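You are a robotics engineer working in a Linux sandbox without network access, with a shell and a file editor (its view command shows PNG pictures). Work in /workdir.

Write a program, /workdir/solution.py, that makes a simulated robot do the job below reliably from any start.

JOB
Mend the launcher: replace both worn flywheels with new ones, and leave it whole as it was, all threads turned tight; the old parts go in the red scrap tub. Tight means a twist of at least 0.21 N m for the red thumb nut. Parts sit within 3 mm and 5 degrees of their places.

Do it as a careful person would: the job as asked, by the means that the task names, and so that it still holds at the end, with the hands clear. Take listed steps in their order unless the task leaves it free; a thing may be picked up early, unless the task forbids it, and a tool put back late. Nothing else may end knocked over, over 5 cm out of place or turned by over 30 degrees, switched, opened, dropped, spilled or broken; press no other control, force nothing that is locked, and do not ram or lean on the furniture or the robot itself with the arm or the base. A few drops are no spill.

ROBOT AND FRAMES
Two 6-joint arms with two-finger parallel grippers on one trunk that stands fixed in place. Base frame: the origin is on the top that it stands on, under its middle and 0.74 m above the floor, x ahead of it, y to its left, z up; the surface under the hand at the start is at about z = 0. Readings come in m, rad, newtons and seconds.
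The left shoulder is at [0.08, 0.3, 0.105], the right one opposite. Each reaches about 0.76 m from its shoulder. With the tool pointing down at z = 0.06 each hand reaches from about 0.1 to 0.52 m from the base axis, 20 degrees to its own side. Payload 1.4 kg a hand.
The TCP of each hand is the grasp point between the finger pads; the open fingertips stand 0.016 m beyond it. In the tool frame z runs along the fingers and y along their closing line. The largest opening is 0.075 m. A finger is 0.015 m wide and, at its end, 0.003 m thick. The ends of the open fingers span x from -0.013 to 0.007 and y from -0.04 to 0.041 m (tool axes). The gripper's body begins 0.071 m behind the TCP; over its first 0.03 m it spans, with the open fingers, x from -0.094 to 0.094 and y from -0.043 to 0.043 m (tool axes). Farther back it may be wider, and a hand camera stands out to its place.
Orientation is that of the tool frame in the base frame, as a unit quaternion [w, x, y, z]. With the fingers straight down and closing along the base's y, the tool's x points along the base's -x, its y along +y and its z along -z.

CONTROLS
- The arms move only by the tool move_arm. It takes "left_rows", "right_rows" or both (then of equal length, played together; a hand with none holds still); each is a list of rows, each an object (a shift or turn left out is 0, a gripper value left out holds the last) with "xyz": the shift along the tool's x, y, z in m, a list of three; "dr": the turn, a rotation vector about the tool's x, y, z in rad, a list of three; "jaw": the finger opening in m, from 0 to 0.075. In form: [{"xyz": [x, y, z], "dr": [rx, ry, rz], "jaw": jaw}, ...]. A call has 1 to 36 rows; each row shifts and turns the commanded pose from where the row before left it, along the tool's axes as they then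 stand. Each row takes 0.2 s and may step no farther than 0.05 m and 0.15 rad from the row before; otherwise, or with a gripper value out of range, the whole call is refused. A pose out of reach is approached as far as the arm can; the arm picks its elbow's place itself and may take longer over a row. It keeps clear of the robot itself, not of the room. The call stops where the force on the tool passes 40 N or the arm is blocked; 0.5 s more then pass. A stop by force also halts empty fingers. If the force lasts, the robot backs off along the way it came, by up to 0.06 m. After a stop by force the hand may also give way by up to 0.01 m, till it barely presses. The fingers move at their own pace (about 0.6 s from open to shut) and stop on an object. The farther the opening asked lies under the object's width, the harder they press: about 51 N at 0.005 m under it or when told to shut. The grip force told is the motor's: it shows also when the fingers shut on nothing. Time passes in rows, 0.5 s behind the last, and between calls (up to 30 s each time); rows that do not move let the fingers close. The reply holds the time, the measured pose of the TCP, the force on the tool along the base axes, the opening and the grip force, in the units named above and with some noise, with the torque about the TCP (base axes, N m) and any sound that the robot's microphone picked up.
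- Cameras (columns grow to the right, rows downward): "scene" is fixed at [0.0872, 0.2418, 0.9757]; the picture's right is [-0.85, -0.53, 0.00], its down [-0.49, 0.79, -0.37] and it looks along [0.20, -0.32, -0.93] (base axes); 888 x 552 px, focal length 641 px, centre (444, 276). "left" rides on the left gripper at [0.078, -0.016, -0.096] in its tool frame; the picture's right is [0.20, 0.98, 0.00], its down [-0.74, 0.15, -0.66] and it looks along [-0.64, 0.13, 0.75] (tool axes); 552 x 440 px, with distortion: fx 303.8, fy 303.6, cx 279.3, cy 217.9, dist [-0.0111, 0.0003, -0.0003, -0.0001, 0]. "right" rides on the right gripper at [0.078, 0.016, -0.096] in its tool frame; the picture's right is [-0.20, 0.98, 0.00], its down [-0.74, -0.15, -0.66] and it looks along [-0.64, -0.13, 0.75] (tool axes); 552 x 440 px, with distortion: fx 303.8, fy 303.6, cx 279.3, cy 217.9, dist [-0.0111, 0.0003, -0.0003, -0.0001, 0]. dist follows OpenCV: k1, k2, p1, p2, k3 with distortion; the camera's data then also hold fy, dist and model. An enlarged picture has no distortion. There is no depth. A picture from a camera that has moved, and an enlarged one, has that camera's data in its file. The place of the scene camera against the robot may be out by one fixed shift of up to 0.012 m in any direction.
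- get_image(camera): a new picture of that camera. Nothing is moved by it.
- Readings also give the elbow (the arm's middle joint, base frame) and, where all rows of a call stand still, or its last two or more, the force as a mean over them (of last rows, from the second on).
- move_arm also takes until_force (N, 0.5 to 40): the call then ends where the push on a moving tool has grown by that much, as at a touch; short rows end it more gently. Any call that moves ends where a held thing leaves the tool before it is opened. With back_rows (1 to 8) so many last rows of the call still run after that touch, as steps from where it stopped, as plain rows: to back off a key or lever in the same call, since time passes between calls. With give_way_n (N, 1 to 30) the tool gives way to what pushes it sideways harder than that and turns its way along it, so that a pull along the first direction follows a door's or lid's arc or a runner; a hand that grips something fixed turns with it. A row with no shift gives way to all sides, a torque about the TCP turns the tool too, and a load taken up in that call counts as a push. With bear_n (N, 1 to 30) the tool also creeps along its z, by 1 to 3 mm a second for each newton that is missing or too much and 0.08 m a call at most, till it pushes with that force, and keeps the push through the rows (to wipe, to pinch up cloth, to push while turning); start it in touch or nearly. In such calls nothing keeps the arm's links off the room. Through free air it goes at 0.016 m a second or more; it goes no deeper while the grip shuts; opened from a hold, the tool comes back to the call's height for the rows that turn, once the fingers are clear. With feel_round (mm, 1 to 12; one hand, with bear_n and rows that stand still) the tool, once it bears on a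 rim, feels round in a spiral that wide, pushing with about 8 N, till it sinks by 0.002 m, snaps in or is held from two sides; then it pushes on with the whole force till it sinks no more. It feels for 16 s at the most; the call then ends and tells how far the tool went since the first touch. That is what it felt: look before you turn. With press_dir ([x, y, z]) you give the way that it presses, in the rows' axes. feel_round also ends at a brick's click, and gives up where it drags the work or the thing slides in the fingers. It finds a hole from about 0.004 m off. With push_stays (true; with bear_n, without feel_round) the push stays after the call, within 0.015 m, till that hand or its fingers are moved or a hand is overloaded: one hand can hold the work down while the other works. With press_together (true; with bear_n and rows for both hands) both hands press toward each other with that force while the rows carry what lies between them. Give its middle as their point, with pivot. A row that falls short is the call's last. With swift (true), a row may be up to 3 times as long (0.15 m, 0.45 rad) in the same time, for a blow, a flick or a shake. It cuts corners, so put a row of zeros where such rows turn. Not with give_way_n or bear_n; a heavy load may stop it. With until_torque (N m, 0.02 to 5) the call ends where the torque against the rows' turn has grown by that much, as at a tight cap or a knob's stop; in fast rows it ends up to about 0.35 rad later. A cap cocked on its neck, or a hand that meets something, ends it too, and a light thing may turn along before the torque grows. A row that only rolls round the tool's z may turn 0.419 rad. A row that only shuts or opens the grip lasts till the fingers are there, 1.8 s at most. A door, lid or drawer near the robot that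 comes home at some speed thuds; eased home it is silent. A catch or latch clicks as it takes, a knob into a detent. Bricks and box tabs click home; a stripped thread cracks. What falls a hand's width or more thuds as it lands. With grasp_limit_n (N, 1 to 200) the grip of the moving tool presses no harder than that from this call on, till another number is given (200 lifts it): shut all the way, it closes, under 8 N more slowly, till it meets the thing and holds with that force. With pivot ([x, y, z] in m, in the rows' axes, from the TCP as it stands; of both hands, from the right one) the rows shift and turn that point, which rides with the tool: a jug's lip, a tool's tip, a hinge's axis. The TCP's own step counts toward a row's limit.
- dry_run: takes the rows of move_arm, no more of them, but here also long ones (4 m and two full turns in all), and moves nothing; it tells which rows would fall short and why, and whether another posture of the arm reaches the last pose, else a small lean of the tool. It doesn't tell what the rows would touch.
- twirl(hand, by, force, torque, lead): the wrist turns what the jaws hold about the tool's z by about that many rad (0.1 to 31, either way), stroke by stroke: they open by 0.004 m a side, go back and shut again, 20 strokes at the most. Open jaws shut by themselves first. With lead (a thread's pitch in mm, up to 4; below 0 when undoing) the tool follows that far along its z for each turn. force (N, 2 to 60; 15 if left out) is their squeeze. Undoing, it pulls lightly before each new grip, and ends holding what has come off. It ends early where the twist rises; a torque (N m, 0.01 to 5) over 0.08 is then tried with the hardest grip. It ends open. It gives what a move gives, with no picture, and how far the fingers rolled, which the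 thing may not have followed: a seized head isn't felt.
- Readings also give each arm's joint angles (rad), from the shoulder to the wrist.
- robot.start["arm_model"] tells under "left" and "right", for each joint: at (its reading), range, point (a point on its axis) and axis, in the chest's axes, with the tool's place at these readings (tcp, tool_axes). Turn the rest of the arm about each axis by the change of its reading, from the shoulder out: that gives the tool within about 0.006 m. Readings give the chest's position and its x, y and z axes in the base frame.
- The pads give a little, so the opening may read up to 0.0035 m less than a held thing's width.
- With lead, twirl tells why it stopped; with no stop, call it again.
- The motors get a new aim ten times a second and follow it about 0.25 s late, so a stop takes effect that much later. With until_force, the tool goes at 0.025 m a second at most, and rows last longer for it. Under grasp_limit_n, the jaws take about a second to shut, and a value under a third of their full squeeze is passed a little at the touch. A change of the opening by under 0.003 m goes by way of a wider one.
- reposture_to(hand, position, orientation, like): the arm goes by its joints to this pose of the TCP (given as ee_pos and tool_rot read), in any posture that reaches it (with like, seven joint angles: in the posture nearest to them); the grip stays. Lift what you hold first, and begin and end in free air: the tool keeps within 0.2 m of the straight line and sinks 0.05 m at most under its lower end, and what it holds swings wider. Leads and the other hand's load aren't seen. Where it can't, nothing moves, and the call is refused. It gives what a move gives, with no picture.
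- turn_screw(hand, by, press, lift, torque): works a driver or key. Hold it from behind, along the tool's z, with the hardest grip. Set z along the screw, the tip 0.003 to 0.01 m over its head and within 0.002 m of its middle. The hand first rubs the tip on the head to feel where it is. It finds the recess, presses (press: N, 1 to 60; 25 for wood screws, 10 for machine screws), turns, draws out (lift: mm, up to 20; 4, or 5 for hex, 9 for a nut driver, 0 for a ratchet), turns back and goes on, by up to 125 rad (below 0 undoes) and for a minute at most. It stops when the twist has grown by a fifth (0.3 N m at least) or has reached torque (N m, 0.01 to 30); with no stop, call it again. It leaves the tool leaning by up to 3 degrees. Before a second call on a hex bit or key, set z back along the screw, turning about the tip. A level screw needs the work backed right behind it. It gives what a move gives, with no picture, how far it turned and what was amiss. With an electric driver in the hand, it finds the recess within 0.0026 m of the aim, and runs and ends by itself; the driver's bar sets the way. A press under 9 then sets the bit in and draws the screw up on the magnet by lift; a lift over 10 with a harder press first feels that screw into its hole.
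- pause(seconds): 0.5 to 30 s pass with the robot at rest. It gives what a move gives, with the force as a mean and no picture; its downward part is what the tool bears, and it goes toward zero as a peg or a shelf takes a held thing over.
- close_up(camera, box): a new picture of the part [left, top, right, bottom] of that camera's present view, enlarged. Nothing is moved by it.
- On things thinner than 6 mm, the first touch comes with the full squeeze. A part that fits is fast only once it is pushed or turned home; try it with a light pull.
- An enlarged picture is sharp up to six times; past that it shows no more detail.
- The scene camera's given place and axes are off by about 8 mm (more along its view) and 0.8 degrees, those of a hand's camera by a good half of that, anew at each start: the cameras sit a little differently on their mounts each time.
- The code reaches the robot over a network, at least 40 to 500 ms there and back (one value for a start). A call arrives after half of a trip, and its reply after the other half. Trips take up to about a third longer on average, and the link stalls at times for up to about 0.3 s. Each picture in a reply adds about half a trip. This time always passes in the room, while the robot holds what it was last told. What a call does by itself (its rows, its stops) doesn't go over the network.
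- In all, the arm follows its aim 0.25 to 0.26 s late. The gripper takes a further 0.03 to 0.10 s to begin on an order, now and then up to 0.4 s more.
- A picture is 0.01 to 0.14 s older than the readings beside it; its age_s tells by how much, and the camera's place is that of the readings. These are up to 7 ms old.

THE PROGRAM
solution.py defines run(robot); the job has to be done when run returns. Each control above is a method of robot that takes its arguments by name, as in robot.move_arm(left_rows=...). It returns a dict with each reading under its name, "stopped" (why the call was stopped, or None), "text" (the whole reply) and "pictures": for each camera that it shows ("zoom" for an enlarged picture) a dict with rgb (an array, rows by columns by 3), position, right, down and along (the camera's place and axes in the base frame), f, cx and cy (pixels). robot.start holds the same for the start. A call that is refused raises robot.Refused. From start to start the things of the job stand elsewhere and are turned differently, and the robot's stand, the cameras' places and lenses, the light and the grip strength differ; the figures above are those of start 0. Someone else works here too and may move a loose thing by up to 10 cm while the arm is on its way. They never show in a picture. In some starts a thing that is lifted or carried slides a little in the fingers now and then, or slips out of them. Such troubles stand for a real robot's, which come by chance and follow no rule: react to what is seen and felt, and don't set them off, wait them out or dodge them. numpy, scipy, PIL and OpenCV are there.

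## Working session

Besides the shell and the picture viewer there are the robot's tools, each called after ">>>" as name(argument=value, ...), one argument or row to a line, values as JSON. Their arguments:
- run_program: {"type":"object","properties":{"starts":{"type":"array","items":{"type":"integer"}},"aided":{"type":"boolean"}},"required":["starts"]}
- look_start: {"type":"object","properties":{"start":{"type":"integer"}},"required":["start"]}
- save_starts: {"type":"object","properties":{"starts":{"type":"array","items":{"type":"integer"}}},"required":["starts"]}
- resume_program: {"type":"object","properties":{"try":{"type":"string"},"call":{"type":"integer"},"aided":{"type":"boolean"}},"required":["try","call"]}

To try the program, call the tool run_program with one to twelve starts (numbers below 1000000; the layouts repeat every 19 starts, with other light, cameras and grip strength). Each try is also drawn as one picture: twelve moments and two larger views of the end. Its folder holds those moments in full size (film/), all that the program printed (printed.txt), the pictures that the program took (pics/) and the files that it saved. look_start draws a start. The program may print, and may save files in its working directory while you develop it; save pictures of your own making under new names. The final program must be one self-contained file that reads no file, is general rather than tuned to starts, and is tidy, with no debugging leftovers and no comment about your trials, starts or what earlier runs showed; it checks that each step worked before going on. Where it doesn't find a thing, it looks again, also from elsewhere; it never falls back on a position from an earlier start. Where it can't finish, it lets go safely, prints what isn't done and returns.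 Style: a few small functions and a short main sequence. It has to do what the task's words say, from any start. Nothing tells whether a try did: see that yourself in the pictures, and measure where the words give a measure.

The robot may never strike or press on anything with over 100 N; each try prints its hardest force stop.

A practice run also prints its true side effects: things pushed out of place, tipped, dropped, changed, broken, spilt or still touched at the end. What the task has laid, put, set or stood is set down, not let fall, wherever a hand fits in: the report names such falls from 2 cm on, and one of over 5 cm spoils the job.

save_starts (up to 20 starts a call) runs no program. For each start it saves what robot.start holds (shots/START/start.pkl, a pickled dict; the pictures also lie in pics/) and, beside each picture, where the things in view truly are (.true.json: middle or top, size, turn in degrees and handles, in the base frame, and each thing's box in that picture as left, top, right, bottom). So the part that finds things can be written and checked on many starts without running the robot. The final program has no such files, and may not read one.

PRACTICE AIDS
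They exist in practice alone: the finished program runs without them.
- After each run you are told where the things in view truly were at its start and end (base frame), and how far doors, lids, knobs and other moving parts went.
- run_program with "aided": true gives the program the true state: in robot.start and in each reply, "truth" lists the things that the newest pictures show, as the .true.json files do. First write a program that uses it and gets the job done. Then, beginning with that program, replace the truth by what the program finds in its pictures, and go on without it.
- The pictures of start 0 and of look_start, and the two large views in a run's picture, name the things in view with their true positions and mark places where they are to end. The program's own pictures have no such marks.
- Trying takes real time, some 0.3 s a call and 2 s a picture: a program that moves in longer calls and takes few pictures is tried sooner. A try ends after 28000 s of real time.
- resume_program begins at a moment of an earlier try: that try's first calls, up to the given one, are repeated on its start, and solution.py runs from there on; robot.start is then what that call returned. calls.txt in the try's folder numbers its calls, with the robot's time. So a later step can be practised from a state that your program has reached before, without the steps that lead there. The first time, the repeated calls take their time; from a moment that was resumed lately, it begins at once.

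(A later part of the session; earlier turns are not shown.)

```bash
cd /workdir; cat src/d_*.py src/e_*.py
```

```text
# ---------------------------------------------------------------- hands

STEEPEST = 0.9  # the forward tilt at which the hand still keeps off the table


def camera_pose(picture):
    return framed(picture["position"], [picture["right"], picture["down"], picture["along"]])


def pointing_down(place, yaw=0.0, tilt=0.0):
    """A tool pose with the fingers down and tilted forward about their closing line."""
    return pose(place) @ turned(yaw) @ pose(turn=[0, np.pi - tilt, 0])


def tilt_of(hold):
    return np.arccos(min(1, -hold[2, 2]))


class Hand:
    """An arm with its gripper and camera. It is given true poses, and allows for the errors of its readings."""
    LEANS = np.array(sorted(np.arange(-0.6, 1.2, 0.02), key=abs))

    def __init__(self, robot, side):
        self.robot, self.side, self.arm = robot, side, Arm(robot.start, side)
        self.outward = 1 if side == "left" else -1
        self.errors = np.zeros(9)  # six joint offsets and a shift of the base
        self.sent = self.wood = None
        self.load = self.hold = None  # what it holds, and the tool's pose in that thing's frame
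        self.missed = []  # poses that it did not get to
        self.take(robot.start)
        self.mount = inv(self.arm.forward(self.q)) @ camera_pose(robot.start["pictures"][side])

    def take(self, reply):
        w, *xyz = reply[self.side + "_tool_rot"]
        self.q = self.arm.inverse(pose(reply[self.side + "_ee_pos"], Rotation.from_quat([*xyz, w]).as_rotvec()))
        self.opening, self.twist, self.text = reply[self.side + "_width"], reply[self.side + "_moment"][2], reply["text"]

    def at(self, q, errors=None):
        errors = self.errors if errors is None else errors
        return pose(errors[6:]) @ self.arm.forward(q + errors[:6])

    @property
    def tool(self):
        return self.at(self.q)

    def joints(self, T):
        return self.arm.inverse(pose(-self.errors[6:]) @ T) - self.errors[:6]

    def slack(self, T):
        """How far the pose(s) T keep the joints from their limits; below 0 is out of reach."""
        q = self.joints(T)
        return np.minimum(q - self.arm.low, self.arm.high - q).min(-1)

    def polar(self, T):
        x, y = np.moveaxis(T[..., :2, 3] - self.arm.points[0, :2], -1, 0)
        return np.hypot(x, y), np.arctan2(y, x)

    def clear_of_base(self, T):
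        """Whether at the pose(s) T the camera and the backs of the fingers keep off the arm's own base."""
        corners = pose([[0.09, -0.018 * self.outward, -0.11], [0, 0.057, -0.046], [0, -0.057, -0.046]])
        return (self.polar(T[..., None, :, :] @ corners)[0].min(-1) > 0.077) | (T[..., 2, 3] > 0.1)

    def station(self, radius, azimuth, height, roll=0.0, tilt=0.0):
        """A tool pose given about the arm's base."""
        place = self.arm.points[0] * [1, 1, 0] + [radius * np.cos(azimuth), radius * np.sin(azimuth), height]
        return pointing_down(place, azimuth + roll, tilt)

    def leaned(self, T):
        """The pose(s) T, leaned about the TCP as little as it takes to reach them."""
        axis = rotate(turned(self.polar(T)[1]), [0, -1, 0])
        options = about(T[..., None, :3, 3], self.LEANS[:, None] * axis[..., None, :]) @ T[..., None, :, :]
        best = np.minimum(self.slack(options), 0).argmax(-1)
        return np.take_along_axis(options, best[..., None, None, None], -3)[..., 0, :, :]

    def play(self, *steps, catch_up=0.0, swing=0.14, **options):
        """Goes through poses; a number sets the jaws. It first makes up for this share of the tool's lag."""
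        here, rows = self.arm.forward(self.q), []
        sent = here if self.sent is None else self.sent @ pose(*np.split(catch_up * twist(inv(self.sent) @ here), 2))
        for step in steps:
            if np.isscalar(step):
                rows.append({"jaw": float(step)})
                continue
            for T in between(sent, self.arm.forward(self.joints(step)), 0.045, swing):
                shift, turn = np.split(twist(inv(sent) @ T), 2)
                rows.append({"xyz": shift.round(4).tolist(), "dr": turn.round(3).tolist()})  # as the robot rounds them
                sent = sent @ pose(*rows[-1].values())
        self.sent = None
        for first in range(0, len(rows), 36):
            reply = self.robot.move_arm(**{self.side + "_rows": rows[first:first + 36]}, **options)
            self.take(reply)
            if reply["stopped"]:
                raise Stopped(f"the {self.side} hand was stopped ({reply['stopped']})")
        self.sent = None if "out of reach" in self.text else sent

    def miss(self, T):
        """The shift and turn, in the base axes, that the tool lacks to T."""
        return np.r_[T[:3, 3] - self.tool[:3, 3], twist(T @ inv(self.tool))[3:]]

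    def settle(self, T, within):
        """Comes down on T till it is there; always from above, so that friction acts the same way."""
        self.missed.append(T)
        for _ in range(6):
            self.play(raised(T, 0.01), raised(T, 0.004), T, T, T, catch_up=0.7)
            miss = self.miss(T)
            if max(np.linalg.norm(miss[:2]), abs(miss[2]) / 2, *abs(miss[3:]) / 10) < within or miss[2] < -0.012:
                break
        if np.linalg.norm(miss[:2]) > 0.004 or abs(miss[2]) > 0.007:
            raise Trouble(f"the {self.side} hand does not get to its place")
        self.missed.pop()

    def steady_twist(self):
        self.take(self.robot.pause(seconds=0.5))
        return self.twist

    def shoot(self):
        return self.robot.get_image(camera=self.side)["pictures"][self.side], self.q, self.opening

    def get_to_know(self, shots):
        """Learns the camera's colours and how it sits on the gripper."""
        self.wood = wood_colour([picture for picture, _, _ in shots])
        mounts = [View(picture, self.wood).fit_mount(self.mount, finger_edges(self.side, opening))
                  for picture, _, opening in shots]
        change = np.median([twist(inv(self.mount) @ mount) for mount in mounts], 0)
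        self.mount = self.mount @ pose(change[:3], change[3:])

    def view(self, shot=None):
        picture, q, opening = shot or self.shoot()
        view = View(picture, self.wood)
        view.hand, view.q = self, q
        view.cover_fingers(apply(inv(self.mount), finger_edges(self.side, opening)))
        return view

    def holds(self, thing):
        return abs(self.opening - thing.kind.grip.width + 0.001) < 0.004

    def check_load(self, view):
        """Measures how the load lies in the fingers, and marks what it hides."""
        parts, T, A = self.load.kind.parts, inv(self.hold @ self.mount), adjoint(self.hold)
        if not self.holds(self.load):
            raise Trouble(f"the {self.load.name} slipped out of the fingers")
        fit = view.fit(parts, T, A @ spread(0.003, 0.0004, 0.003, 0.015, 0.06, 0.01) @ A.T, reaches=(30, 15, 8, 4, 3))
        seen = inv(self.mount @ fit.pose)
        if fit.good >= max(14, 0.4 * fit.shown) and tilt_of(seen) < STEEPEST:
            self.hold = seen
        view.cover(view.hidden, apply(inv(self.hold @ self.mount), parts[-1].points), 5)

    def camera(self, view, errors=None):
        return self.at(view.q, errors) @ self.mount


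# ---------------------------------------------------------------- what is known of the bench

CELL = 0.002
CELLS = np.stack(np.broadcast_arrays(*np.mgrid[-0.12:0.68:CELL, -0.8:0.8:CELL], 0.0), -1)
GAPS = np.arange(0, 0.0241, 0.004)


def cell_of(points):
    index = np.rint((points[..., :2] - CELLS[0, 0, :2]) / CELL).astype(np.int32)
    return np.clip(index, 0, np.int32(CELLS.shape[:2]) - 1)


def footprint(points):
    mask = np.zeros(CELLS.shape[:2], np.uint8)
    return cv2.fillConvexPoly(mask, cv2.convexHull(cell_of(points)[:, ::-1].copy()), 1)


def grown(image, by):
    size = 2 * round(by / CELL) + 1
    return cv2.dilate(image, cv2.getStructuringElement(cv2.MORPH_ELLIPSE, (size, size)))


class Thing:
    """Its place is where it was last known, None while it is held. Its seat is its pose on the launcher or tub."""

    def __init__(self, kind, seat=None, on=None):
        self.kind, self.name, self.seat, self.on = kind, kind.name, seat, on
        self.place, self.lost = None, False


class Bench:
    """The things, the free table, and a Kalman filter of both hands' errors and the launcher's x, y and yaw."""
    HAND_DOUBT = [0.02, 0.015, 0.015, 0.05, 0.05, 0.05, 0.012, 0.012, 0.008]
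    LOOK_NOISE = spread(0.001, 0.001, 0.001, 0.005, 0.005, 0.005)
    LOOSE = spread(0.02, 0.02, 0.004, 0.012, 0.012, 0.15)
    ASKEW = spread(0.02, 0.02, 0.02, 0.4, 0.3, 0.15)
    ON_RIM = spread(0.02, 0.02, 0.02, 0.005, 0.2, 0.4)
    LEVELS = (0.0, 0.02, 0.04, 0.06, 0.08, 0.1, 0.12)  # where a dropped thing is looked for

    def __init__(self, robot):
        self.hands = [Hand(robot, "left"), Hand(robot, "right")]
        self.state, self.doubt = np.zeros(21), spread(*self.HAND_DOUBT, *self.HAND_DOUBT, 0.05, 0.05, 0.2)
        self.hands[0].errors, self.hands[1].errors = self.state[:9], self.state[9:18]
        self.launcher, self.tub = Thing(LAUNCHER), Thing(TUB)
        self.guard = Thing(GUARD, pose([0, 0, 0.1]), self.launcher)
        self.nuts = [Thing(NUT, pose([x, 0, 0.108]), self.launcher) for x in (-STUD, STUD)]
        self.worn = [Thing(WORN, pose([x, 0, 0.059]), self.launcher) for x in (-SHAFT, SHAFT)]
        self.new = [Thing(NEW, wheel.seat) for wheel in self.worn]
        self.things = [*self.nuts, self.guard, *self.worn, *self.new, self.tub, self.launcher]
        self.bare, self.busy = np.zeros(CELLS.shape[:2], bool), None

    def set_place(self, thing, place):
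        thing.place, thing.lost = place, False
        for rider in self.things:
            if rider.on is thing:
                self.set_place(rider, place @ rider.seat)

    def seat(self, thing):
        return self.launcher.place @ thing.seat

    def launcher_pushed(self, by=0.002):
        self.doubt[18:, 18:] += spread(by, by, 5 * by)

    def parts(self, thing):
        """The parts of a thing; the launcher's include whatever sits on it."""
        if thing is not self.launcher:
            return thing.kind.parts
        riders = [part._replace(points=apply(rider.seat, part.points))
                  for rider in self.things if rider.on is thing for part in rider.kind.parts]
        return sorted(riders + LAUNCHER.parts, key=lambda part: -part.points[:, 2].mean())

    def expected(self, view, thing):
        """The thing's pose in the camera's frame, its slopes to the filter's state, and its covariance."""
        hand = view.hand

        def relative(state):
            place = pose([*state[18:20], 0], state[20] * UP) if thing is self.launcher else thing.place
            return inv(hand.camera(view, state[:9] if hand is self.hands[0] else state[9:18])) @ place

        T = relative(self.state)
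        J = np.transpose([twist(inv(T) @ relative(self.state + step)) for step in 1e-5 * np.eye(21)]) / 1e-5
        A = adjoint(inv(hand.mount @ T))
        return T, J, J @ self.doubt @ J.T + A @ self.LOOK_NOISE @ A.T

    def spot(self, view, thing, near=None, level=0.0):
        """Score and place of the best match for a thing; a match close to the place near counts for more."""
        covered = self.guard.on is thing
        pattern, base = (GUARD.pattern, self.guard.seat[2, 3]) if covered else (thing.kind.pattern, 0.0)
        camera, cells = view.hand.camera(view), CELLS[::2, ::2]
        wanted = np.ones(cells.shape[:2])
        if near is not None:
            wanted -= np.minimum(np.linalg.norm(cells - near[:3, 3] * [1, 1, 0], axis=-1), 0.3)
        for twin in self.things:
            if twin is not thing and twin.name == thing.name and twin.place is not None and not twin.lost:
                ray = apply(twin.place, twin.kind.pattern.height * UP) - camera[:3, 3]
                behind = camera[:2, 3] + ray[:2] * (base + level + pattern.height - camera[2, 3]) / ray[2]
                wanted *= np.linalg.norm(cells[..., :2] - behind, axis=-1) > 1.5 * pattern.width
        score, place = view.spot(camera, pattern, base + level, cells, wanted)
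        if place is None:
            return 0.0, None
        flipped = near is not None and np.cos(heading(place) - heading(near)) < 0
        return score, raised(place, -base) @ turned(np.pi * flipped)

    def locate(self, view, thing, close=False):
        """Sets the thing's place from a picture, and tells how sure that is (m); None if it isn't seen.

        From close by, a little of the launcher's outline will do if it is where it was expected.
        """
        camera, parts = view.hand.camera(view), self.parts(thing)
        T, _, doubt = self.expected(view, thing)
        score, spotted = self.spot(view, thing, camera @ T)
        starts = [T] + ([inv(camera) @ spotted] if score > 0.3 else [])
        fit, *others = (view.fit(parts, start, doubt + self.LOOSE) for start in starts)
        if others and others[0].good > 1.1 * fit.good:
            fit = others[0]
        as_expected = close and np.linalg.norm(twist(inv(T) @ fit.pose)[:3]) < 0.015
        if fit.good < max(0.5 * fit.shown, 60 if thing is self.launcher and not as_expected else 14):
            return None
        if thing is self.launcher:
            after = self.learn(view, fit)
        else:
            self.set_place(thing, levelled(camera @ fit.pose))
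            after = inv(inv(doubt + self.LOOSE) + 0.3 * fit.weight)
        arm = thing.kind.pattern.length - thing.kind.pattern.width
        return np.sqrt(after[0, 0] + after[1, 1] + after[5, 5] * arm ** 2)

    def learn(self, view, fit):
        """Updates the filter from a fit of the launcher; returns the covariance of where it was seen."""
        T, J, doubt = self.expected(view, self.launcher)
        miss, weight = twist(inv(T) @ fit.pose), 0.3 * fit.weight
        if miss @ weight @ np.linalg.solve(np.eye(6) + doubt @ weight, miss) > 40:
            self.launcher_pushed(max(0.003, np.linalg.norm(miss[:2]), abs(miss[5]) / 5))
            T, J, doubt = self.expected(view, self.launcher)
        fit, before = view.fit(self.parts(self.launcher), T, doubt, fit.pose, (4, 3)), self.state.copy()
        for _ in range(3):
            gain = self.doubt @ J.T @ inv(doubt)
            self.state[:] = before + gain @ (twist(inv(T) @ fit.pose) + J @ (self.state - before))
            T, J, doubt = self.expected(view, self.launcher)
        gain, after = self.doubt @ J.T @ inv(doubt), inv(inv(doubt) + 0.3 * fit.weight)
        self.doubt -= gain @ (doubt - after) @ gain.T
        self.set_place(self.launcher, view.hand.camera(view) @ fit.pose)
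        return after

    def sightings(self, views, thing, levels=(0.0,)):
        """The places where pictures show a thing's pattern, with those pictures; the best come first."""
        matches = [(*self.spot(view, thing, thing.place, level), view) for view in views for level in levels]
        return [(place, view) for score, place, view in sorted(matches, key=lambda match: -match[0]) if score > 0.35]

    def lie(self, views, kind, place):
        """How a thing lies near a place, maybe askew, and how well the pictures bear that out."""
        cameras, changes = [view.hand.camera(view) for view in views], []
        for view, T in zip(views, inv(cameras) @ place):
            fit = view.fit(kind.parts, T, self.ON_RIM if is_on_rim(kind) else self.ASKEW, None, (30, 30, 20, 20, 10, 5, 3))
            if fit.good > max(14, 0.6 * fit.shown):
                changes.append(twist(inv(T) @ fit.pose))
        if changes:
            place = levelled(place @ pose(*np.split(np.median(changes, 0), 2)))
        return place, place[2, 2] * sum(view.support(kind.parts, view.fit(kind.parts, T, self.LOOSE))
                                        for view, T in zip(views, inv(cameras) @ place))

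    def find_loose(self, views, thing):
        """Looks through pictures for a part that was moved or has fallen, at any height and in any posture."""
        before, postures, guesses = thing.kind, POSTURES[thing.name], []
        for thing.kind in postures:
            for place, _ in self.sightings(views, thing, self.LEVELS)[:12 // len(postures)]:
                if all(np.linalg.norm(place[:3, 3] - guess[:3, 3]) > 0.012 for guess in guesses):
                    guesses.append(place)
        found = [(*self.lie(views, kind, guess @ turned(yaw)), kind) for guess in guesses for kind in postures
                 for yaw in np.radians(range(0, 360, 45) if is_on_rim(kind) else [0])]
        self.found = found
        place, support, thing.kind = max([(None, 5, before), *found], key=lambda guess: guess[1])
        if place is None:
            return False
        if thing.kind is NUT and np.linalg.norm(twist(inv(self.seat(thing)) @ place)[:3] * [2, 2, 1]) < 0.022:
            thing.on, place = self.launcher, self.seat(thing)
        self.set_place(thing, place)
        return True

    def find(self, views, thing):
        """Looks through pictures for a thing; tells whether it was found."""
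        before = thing.place
        if before is not None and thing.kind.grip:
            return self.find_loose(views, thing)
        for thing.place, view in self.sightings(views, thing):
            if thing is self.launcher:
                self.state[18:] = *thing.place[:2, 3], heading(thing.place)
                self.launcher_pushed(0.01)
            if self.locate(view, thing):
                return True
        thing.place = before
        return False

    def off_seat(self, view, thing):
        """How far a thing stands off its seat on the launcher, just located in this picture; None if not seen."""
        above = [part._replace(points=apply(inv(thing.seat), part.points), inside="")
                 for part in self.parts(self.launcher) if part.points[:, 2].min() > thing.seat[2, 3] + 0.003
                 and abs(part.points[:, 0].mean() - thing.seat[0, 3]) > 0.01]
        T, sway = inv(view.hand.camera(view)) @ thing.place, 0.05 if thing.kind is GUARD else 0.003
        doubt = spread(0.0005, 0.0005, 0.01, sway, sway, 0.003)
        fit = max((view.fit(above + thing.kind.parts, T, doubt, T @ pose(rise * UP)) for rise in (0, 0.012, 0.03)),
                  key=lambda fit: fit.good)
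        if fit.good < 14 or fit.good < 0.5 * fit.shown:
            return None
        return apply(inv(T) @ fit.pose, underside(thing.kind))[:, 2].max()

    def note_table(self, view):
        """Marks where the picture shows bare table, and where something coloured that isn't known."""
        camera, hidden = view.hand.camera(view), view.hidden.copy()
        for thing in self.things:
            if thing.place is not None:
                view.cover(hidden, apply(inv(camera) @ thing.place, np.vstack([p.points for p in thing.kind.parts])), 8)
        self.bare |= view.from_above(camera, CELLS, "wood", hidden) > 0.9
        self.bare &= view.from_above(camera, CELLS, "green red orange", hidden) < 0.9

    def heights(self, without=None):
        """Maps of how high things stand within each of GAPS of a cell; the unknown counts as standing."""
        known, owned = np.full(CELLS.shape[:2], -1, np.float32), np.zeros(CELLS.shape[:2], np.uint8)
        for thing in self.things:
            if thing.place is not None:
                for points in TUB_WALLS if thing is self.tub else [part.points for part in thing.kind.parts]:
                    points = apply(thing.place, points)
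                    mask = footprint(points)
                    owned |= mask
                    if thing is not without:
                        known[mask > 0] = np.maximum(known[mask > 0], points[:, 2].max())
        free = cv2.morphologyEx(self.bare | grown(owned, 0.046), cv2.MORPH_CLOSE, np.ones((7, 7)))
        depth = CELL * cv2.distanceTransform(1 - free, cv2.DIST_L2, 5)
        known = np.where(free, known, np.minimum(0.03 + 2 * depth, 0.07))
        leaflets = cv2.morphologyEx(1 - free, cv2.MORPH_OPEN, np.ones((21, 61))) & (CELLS[..., 0] > 0.35)
        behind = CELL * np.cumsum(np.maximum.accumulate(leaflets), 0)
        known = np.maximum(known, np.where(behind > 0, np.minimum(0.02 + 2.3 * behind, 0.28), -1))
        if self.tub.place is not None:  # other work lies beyond the tub
            y = self.tub.place[1, 3]
            beyond = (CELLS[..., 1] - y) * np.sign(y - self.launcher.place[1, 3]) > 0.1
            known = np.maximum(known, np.where(beyond & ~grown(owned, 0.046).astype(bool), 0.07, -1))
        robot = [drum(0.055, 0, 0.5)]
        for hand in self.hands:
            base = hand.arm.points[0] * [1, 1, 0]
            robot += [drum(0.04, 0, 0.16) + base, block(0.05, 0.112, 0, 0.04) + base]
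        for points in robot:
            known = np.maximum(known, np.where(footprint(points), points[:, 2].max(), -1))
        return np.array([grown(np.float32(known), gap) for gap in GAPS])


def tightness(heights, poses, points):
    """0 where points riding on each pose have ample room to their sides, up to 1 where they touch something."""
    points = points @ np.swapaxes(poses[..., :3, :3], -1, -2) + poses[..., None, :3, 3]
    i, j = np.moveaxis(cell_of(points), -1, 0)
    return np.mean([(points[..., 2] < height[i, j]).any(-1) for height in heights], 0)
```

```bash
cd /workdir; cat src/f_*.py src/g_*.py
```

```text
# ---------------------------------------------------------------- choosing hands, holds and places

ROLLS = np.arange(-2.2, 2.21, 0.1)
TILTS = np.arange(-0.3, 0.71, 0.1)


def hold_on(kind, tilt, yaw=0.0):
    """A tool pose, in a thing's frame, in which it may be gripped."""
    return pointing_down(kind.grip.height * UP, yaw, tilt) @ pose(-kind.grip.depth * UP)


def tools(hand, kind, hold, places, rolls=ROLLS):
    """For each place the tool poses that hold a thing there; a round one may be held from any side."""
    if not is_round(kind):
        return (levelled if kind is GUARD else upright)(places)[..., None, :, :] @ hold
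    return pose(places[..., None, :3, 3]) @ turned(np.add.outer(hand.polar(places)[1], rolls)) @ hold


def is_seat(place):
    return place[2, 3] > 0.05


def awkwardness(heights, hand, kind, hold, places):
    """The cost of each of those tool poses; infinite if out of reach or in the way of something."""
    poses = tools(hand, kind, hold, places)
    lift = kind.grip.entry + 0.01 if is_seat(places[0]) else 0.03
    slack = np.minimum(hand.slack(poses), hand.slack(raised(poses, lift)))
    cost, reached = np.full(slack.shape, np.inf), (slack > 0) & hand.clear_of_base(poses)
    tight = tightness(heights, poses[reached], hand_points(kind.grip.width + 0.012))
    cost[reached] = np.where(tight < 1, 3 * tight ** 2, np.inf) + np.maximum(0, 1 - slack[reached] / 0.2) ** 2
    for T in hand.missed:
        cost += 0.6 * np.maximum(0, 1 - np.linalg.norm((poses - T) * [1, 1, 1, 10], axis=(-1, -2)) ** 2)
    return cost


def widest_arc(cost):
    """The first and last index of the longest run of rolls that are easy enough to turn a nut through."""
    edges = np.flatnonzero(np.diff(np.r_[0, cost < 1, 0])).reshape(-1, 2)
    return max(edges - [0, 1], key=np.ptp, default=(0, 0))


def costs(heights, hand, kind, hold, places):
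    """As awkwardness, but a nut on its stud is met in the middle of the arc that the hand can turn through."""
    cost = awkwardness(heights, hand, kind, hold, places)
    if kind is NUT and is_seat(places[0]):
        first, last = widest_arc(cost[0])
        cost[:] = np.inf
        if last - first >= 6:
            cost[0, (first + last) // 2] = 30 / (last - first)
    return cost + 2 * tilt_of(hold)


def table_spots(bench, thing):
    x, y = np.mgrid[0.12:0.43:0.025, -0.55:0.56:0.025].reshape(2, -1)
    yaws = np.radians([0] if is_round(thing.kind) else range(0, 360, 15))
    spots = (pose(np.c_[x, y, 0 * x])[:, None] @ turned(yaws)).reshape(-1, 4, 4)
    free = tightness(bench.heights(thing), spots, underside(thing.kind)) == 0
    free &= np.min([hand.polar(spots)[0] for hand in bench.hands], 0) > 0.17
    return spots[free & (apart(spots, bench.tub.place) > TUB.pattern.width + 0.02)]


def tub_spots(bench, thing):
    spots = bench.tub.place @ pose(np.array([[x, 0, 0.004] for x in (-0.04, -0.033, 0.033, 0.04)]))
    return spots[tightness(bench.heights(thing), spots, underside(thing.kind)) < 0.9]


def seat_spots(bench, thing):
    return bench.seat(thing)[None]


def plan(bench, thing, spots=None, needed=None):
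    """The hand and hold that take a thing to one of the spots; given none, just take it, in the hold needed if any.

    If there is no way, it gives the hand and hold for a first leg, and the spots from which the rest can be done.
    """
    holds = [hold_on(thing.kind, tilt, yaw) for tilt in TILTS for yaw in ([0] if is_round(thing.kind) else [0, np.pi])]
    grips = [(hand, hold) for hand in bench.hands for hold in (*holds, needed) if hold is not None]
    heights = bench.heights(thing)

    def rate(places, wanted=np.zeros(len(grips))):
        return np.array([costs(heights, hand, thing.kind, hold, places).min(1) + extra if extra < np.inf
                         else np.full(len(places), np.inf) for (hand, hold), extra in zip(grips, wanted)])

    take = rate(thing.place[None])[:, 0]
    if spots is None:
        give = np.array([0 if needed is None or hold is needed else np.inf for _, hold in grips])
    elif len(spots):
        give = rate(spots).min(1)
    else:
        raise Trouble(f"there is no room for the {thing.name}")
    if min(take + give) < np.inf:
        return *grips[np.argmin(take + give)], None
    stops = table_spots(bench, thing)
    onward = rate(stops, give).min(0)
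    both = rate(stops, take) + onward
    if both.min() == np.inf:
        raise Trouble(f"no hand can take the {thing.name} there")
    best = both.min(1).argmin()
    return *grips[best], stops[both[best] < both.min() + 0.3]


# ---------------------------------------------------------------- moving about and looking

SAFE_HEIGHT = 0.19
OPEN = 0.075
# Radius, azimuth and roll about an arm's base, counted outward.
SURVEY = [(0.2, 0.6, 1.2), (0.2, 0.6, 0.5), (0.2, 0.6, -0.2), (0.2, 0.1, 0), (0.2, -0.6, 0.9),
          (0.25, -0.8, 0), (0.3, -0.8, -0.9), (0.2, -0.6, -1.2), (0.2, 0, -1.2)]
# Shifts of the hand, backward, sideways and up, for another look at the same thing.
VIEWPOINTS = [(0, 0, 0), (-0.03, 0, 0.03), (0, 0.07, 0.02), (0, -0.07, 0.02), (0.05, 0, 0.05)]


def crossing(hand, goal, height):
    """The level part of a way to the goal: nearly straight, but clear of the arm's base."""
    ends = np.array([hand.tool, goal])
    ends = hand.leaned(raised(ends, np.maximum(0, height - ends[:, 2, 3])))
    (q0, q1), ((r0, r1), (a0, a1)) = hand.joints(ends), hand.polar(ends)
    share = np.linspace(0, 1, 2 + int(max(abs(q1 - q0)) / 0.11))
    way = hand.at(q0 + share[:, None] * (q1 - q0))
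    radius, azimuth = hand.polar(way)
    straight = (r0 + share * (r1 - r0)) * np.cos((a1 - a0) / 2) / np.cos((a1 - a0) * (share - 0.5))
    way[:, :2, 3] += (np.maximum(straight, min(r0, r1, 0.22)) - radius)[:, None] * np.c_[np.cos(azimuth), np.sin(azimuth)]
    way[:, 2, 3] = np.interp(share, (0, 1), ends[:, 2, 3])
    return hand.leaned(way)


def column(hand, T, height):
    """The way straight up from T to a height."""
    rises = np.linspace(0, height - T[2, 3], 1 + int(abs(height - T[2, 3]) / 0.03 + 0.9))
    return hand.leaned(raised(T, rises))


def travel(bench, hand, goal):
    """Goes up, across on the lowest clear level, and down to the goal, leaning where it must."""
    points, heights = hand_points(hand.opening), bench.heights()
    if hand.load:
        points = np.vstack([points, apply(inv(hand.hold), underside(hand.load.kind))])
    levels = (SAFE_HEIGHT,) if bench.launcher.place is None else (0.07, 0.11, 0.15, 0.17, 0.19, 0.21, 0.23)
    ways = [crossing(hand, goal, height) for height in levels]
    way = min(ways, key=lambda way: tightness(heights, raised(way, -0.025), points).max() + way[:, 2, 3].mean())
    up, down = column(hand, hand.tool, way[0, 2, 3]), column(hand, goal, way[-1, 2, 3])[::-1]
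    hand.play(*up[1:], *way[1:], *down[1:], catch_up=0.3)


def come_down(bench, hand, T, within):
    if apart(hand.tool, T) > 0.015:
        travel(bench, hand, raised(T, 0.025))
    hand.settle(T, within)


def park(bench, hand):
    aside = hand.station(0.2, 0.9 * hand.outward, SAFE_HEIGHT)
    if apart(hand.tool, aside) > 0.04:
        travel(bench, hand, aside)


def survey(bench, farther):
    """Takes pictures of the whole table with each hand in turn."""
    views = []
    for hand in bench.hands:
        park(bench, hand)
    for hand in bench.hands:
        shots = []
        hand.play(OPEN)
        for radius, azimuth, roll in SURVEY:
            travel(bench, hand, hand.station(radius + farther, (azimuth + 4 * farther) * hand.outward,
                                             SAFE_HEIGHT, roll * hand.outward))
            shots.append(hand.shoot())
        if hand.wood is None:
            hand.get_to_know(shots)
        views += [hand.view(shot) for shot in shots]
        park(bench, hand)
    return views


def search(bench, thing, views=()):
    """Finds a thing in the pictures at hand, else in new ones; gives the pictures that showed it."""
    for farther in (0.0, 0.05, -0.04):
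        views = views or survey(bench, farther)
        if bench.find(views, thing):
            return views
        views = ()
    raise GiveUp(f"the {thing.name} is not to be found")


def calibrate(bench, hand):
    """Looks at the launcher with the wrist at several rolls, which shows the errors of the hand's readings."""
    radius, azimuth = min(hand.polar(nut.place) for nut in bench.nuts)
    for back, height, roll in ((0.04, 0.19, -0.9), (0.0, 0.17, 0.0), (0.02, 0.175, 0.9)):
        travel(bench, hand, hand.station(min(radius, 0.42) - back, azimuth, height, roll * hand.outward))
        bench.locate(hand.view(), bench.launcher)
    park(bench, hand)


def look(bench, hand, target, near):
    """Locates the target from the pose near, else from round about, and checks the load.

    It gives how far the target stands off its seat, if it is on the launcher.
    """
    seated = target is not None and target.on is bench.launcher
    missing = anchor = bench.launcher if seated else target
    for shift in VIEWPOINTS:
        travel(bench, hand, pose(rotate(turned(heading(near)), shift)) @ near)
        view = hand.view()
        if hand.load:
            hand.check_load(view)
        doubt = bench.locate(view, anchor, close=True) if anchor else 0.0
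        bench.note_table(view)
        if doubt is None:
            continue
        seen = bench.off_seat(view, target) if seated else 0.0
        if seen is None:
            missing = missing and target
            continue
        missing, rise = None, seen
        if doubt < (0.0012 if anchor is bench.launcher else 0.003):
            break
    if missing:
        missing.lost, missing.on = True, None
        raise Trouble(f"the {missing.name} is not where it was")
    return rise
```

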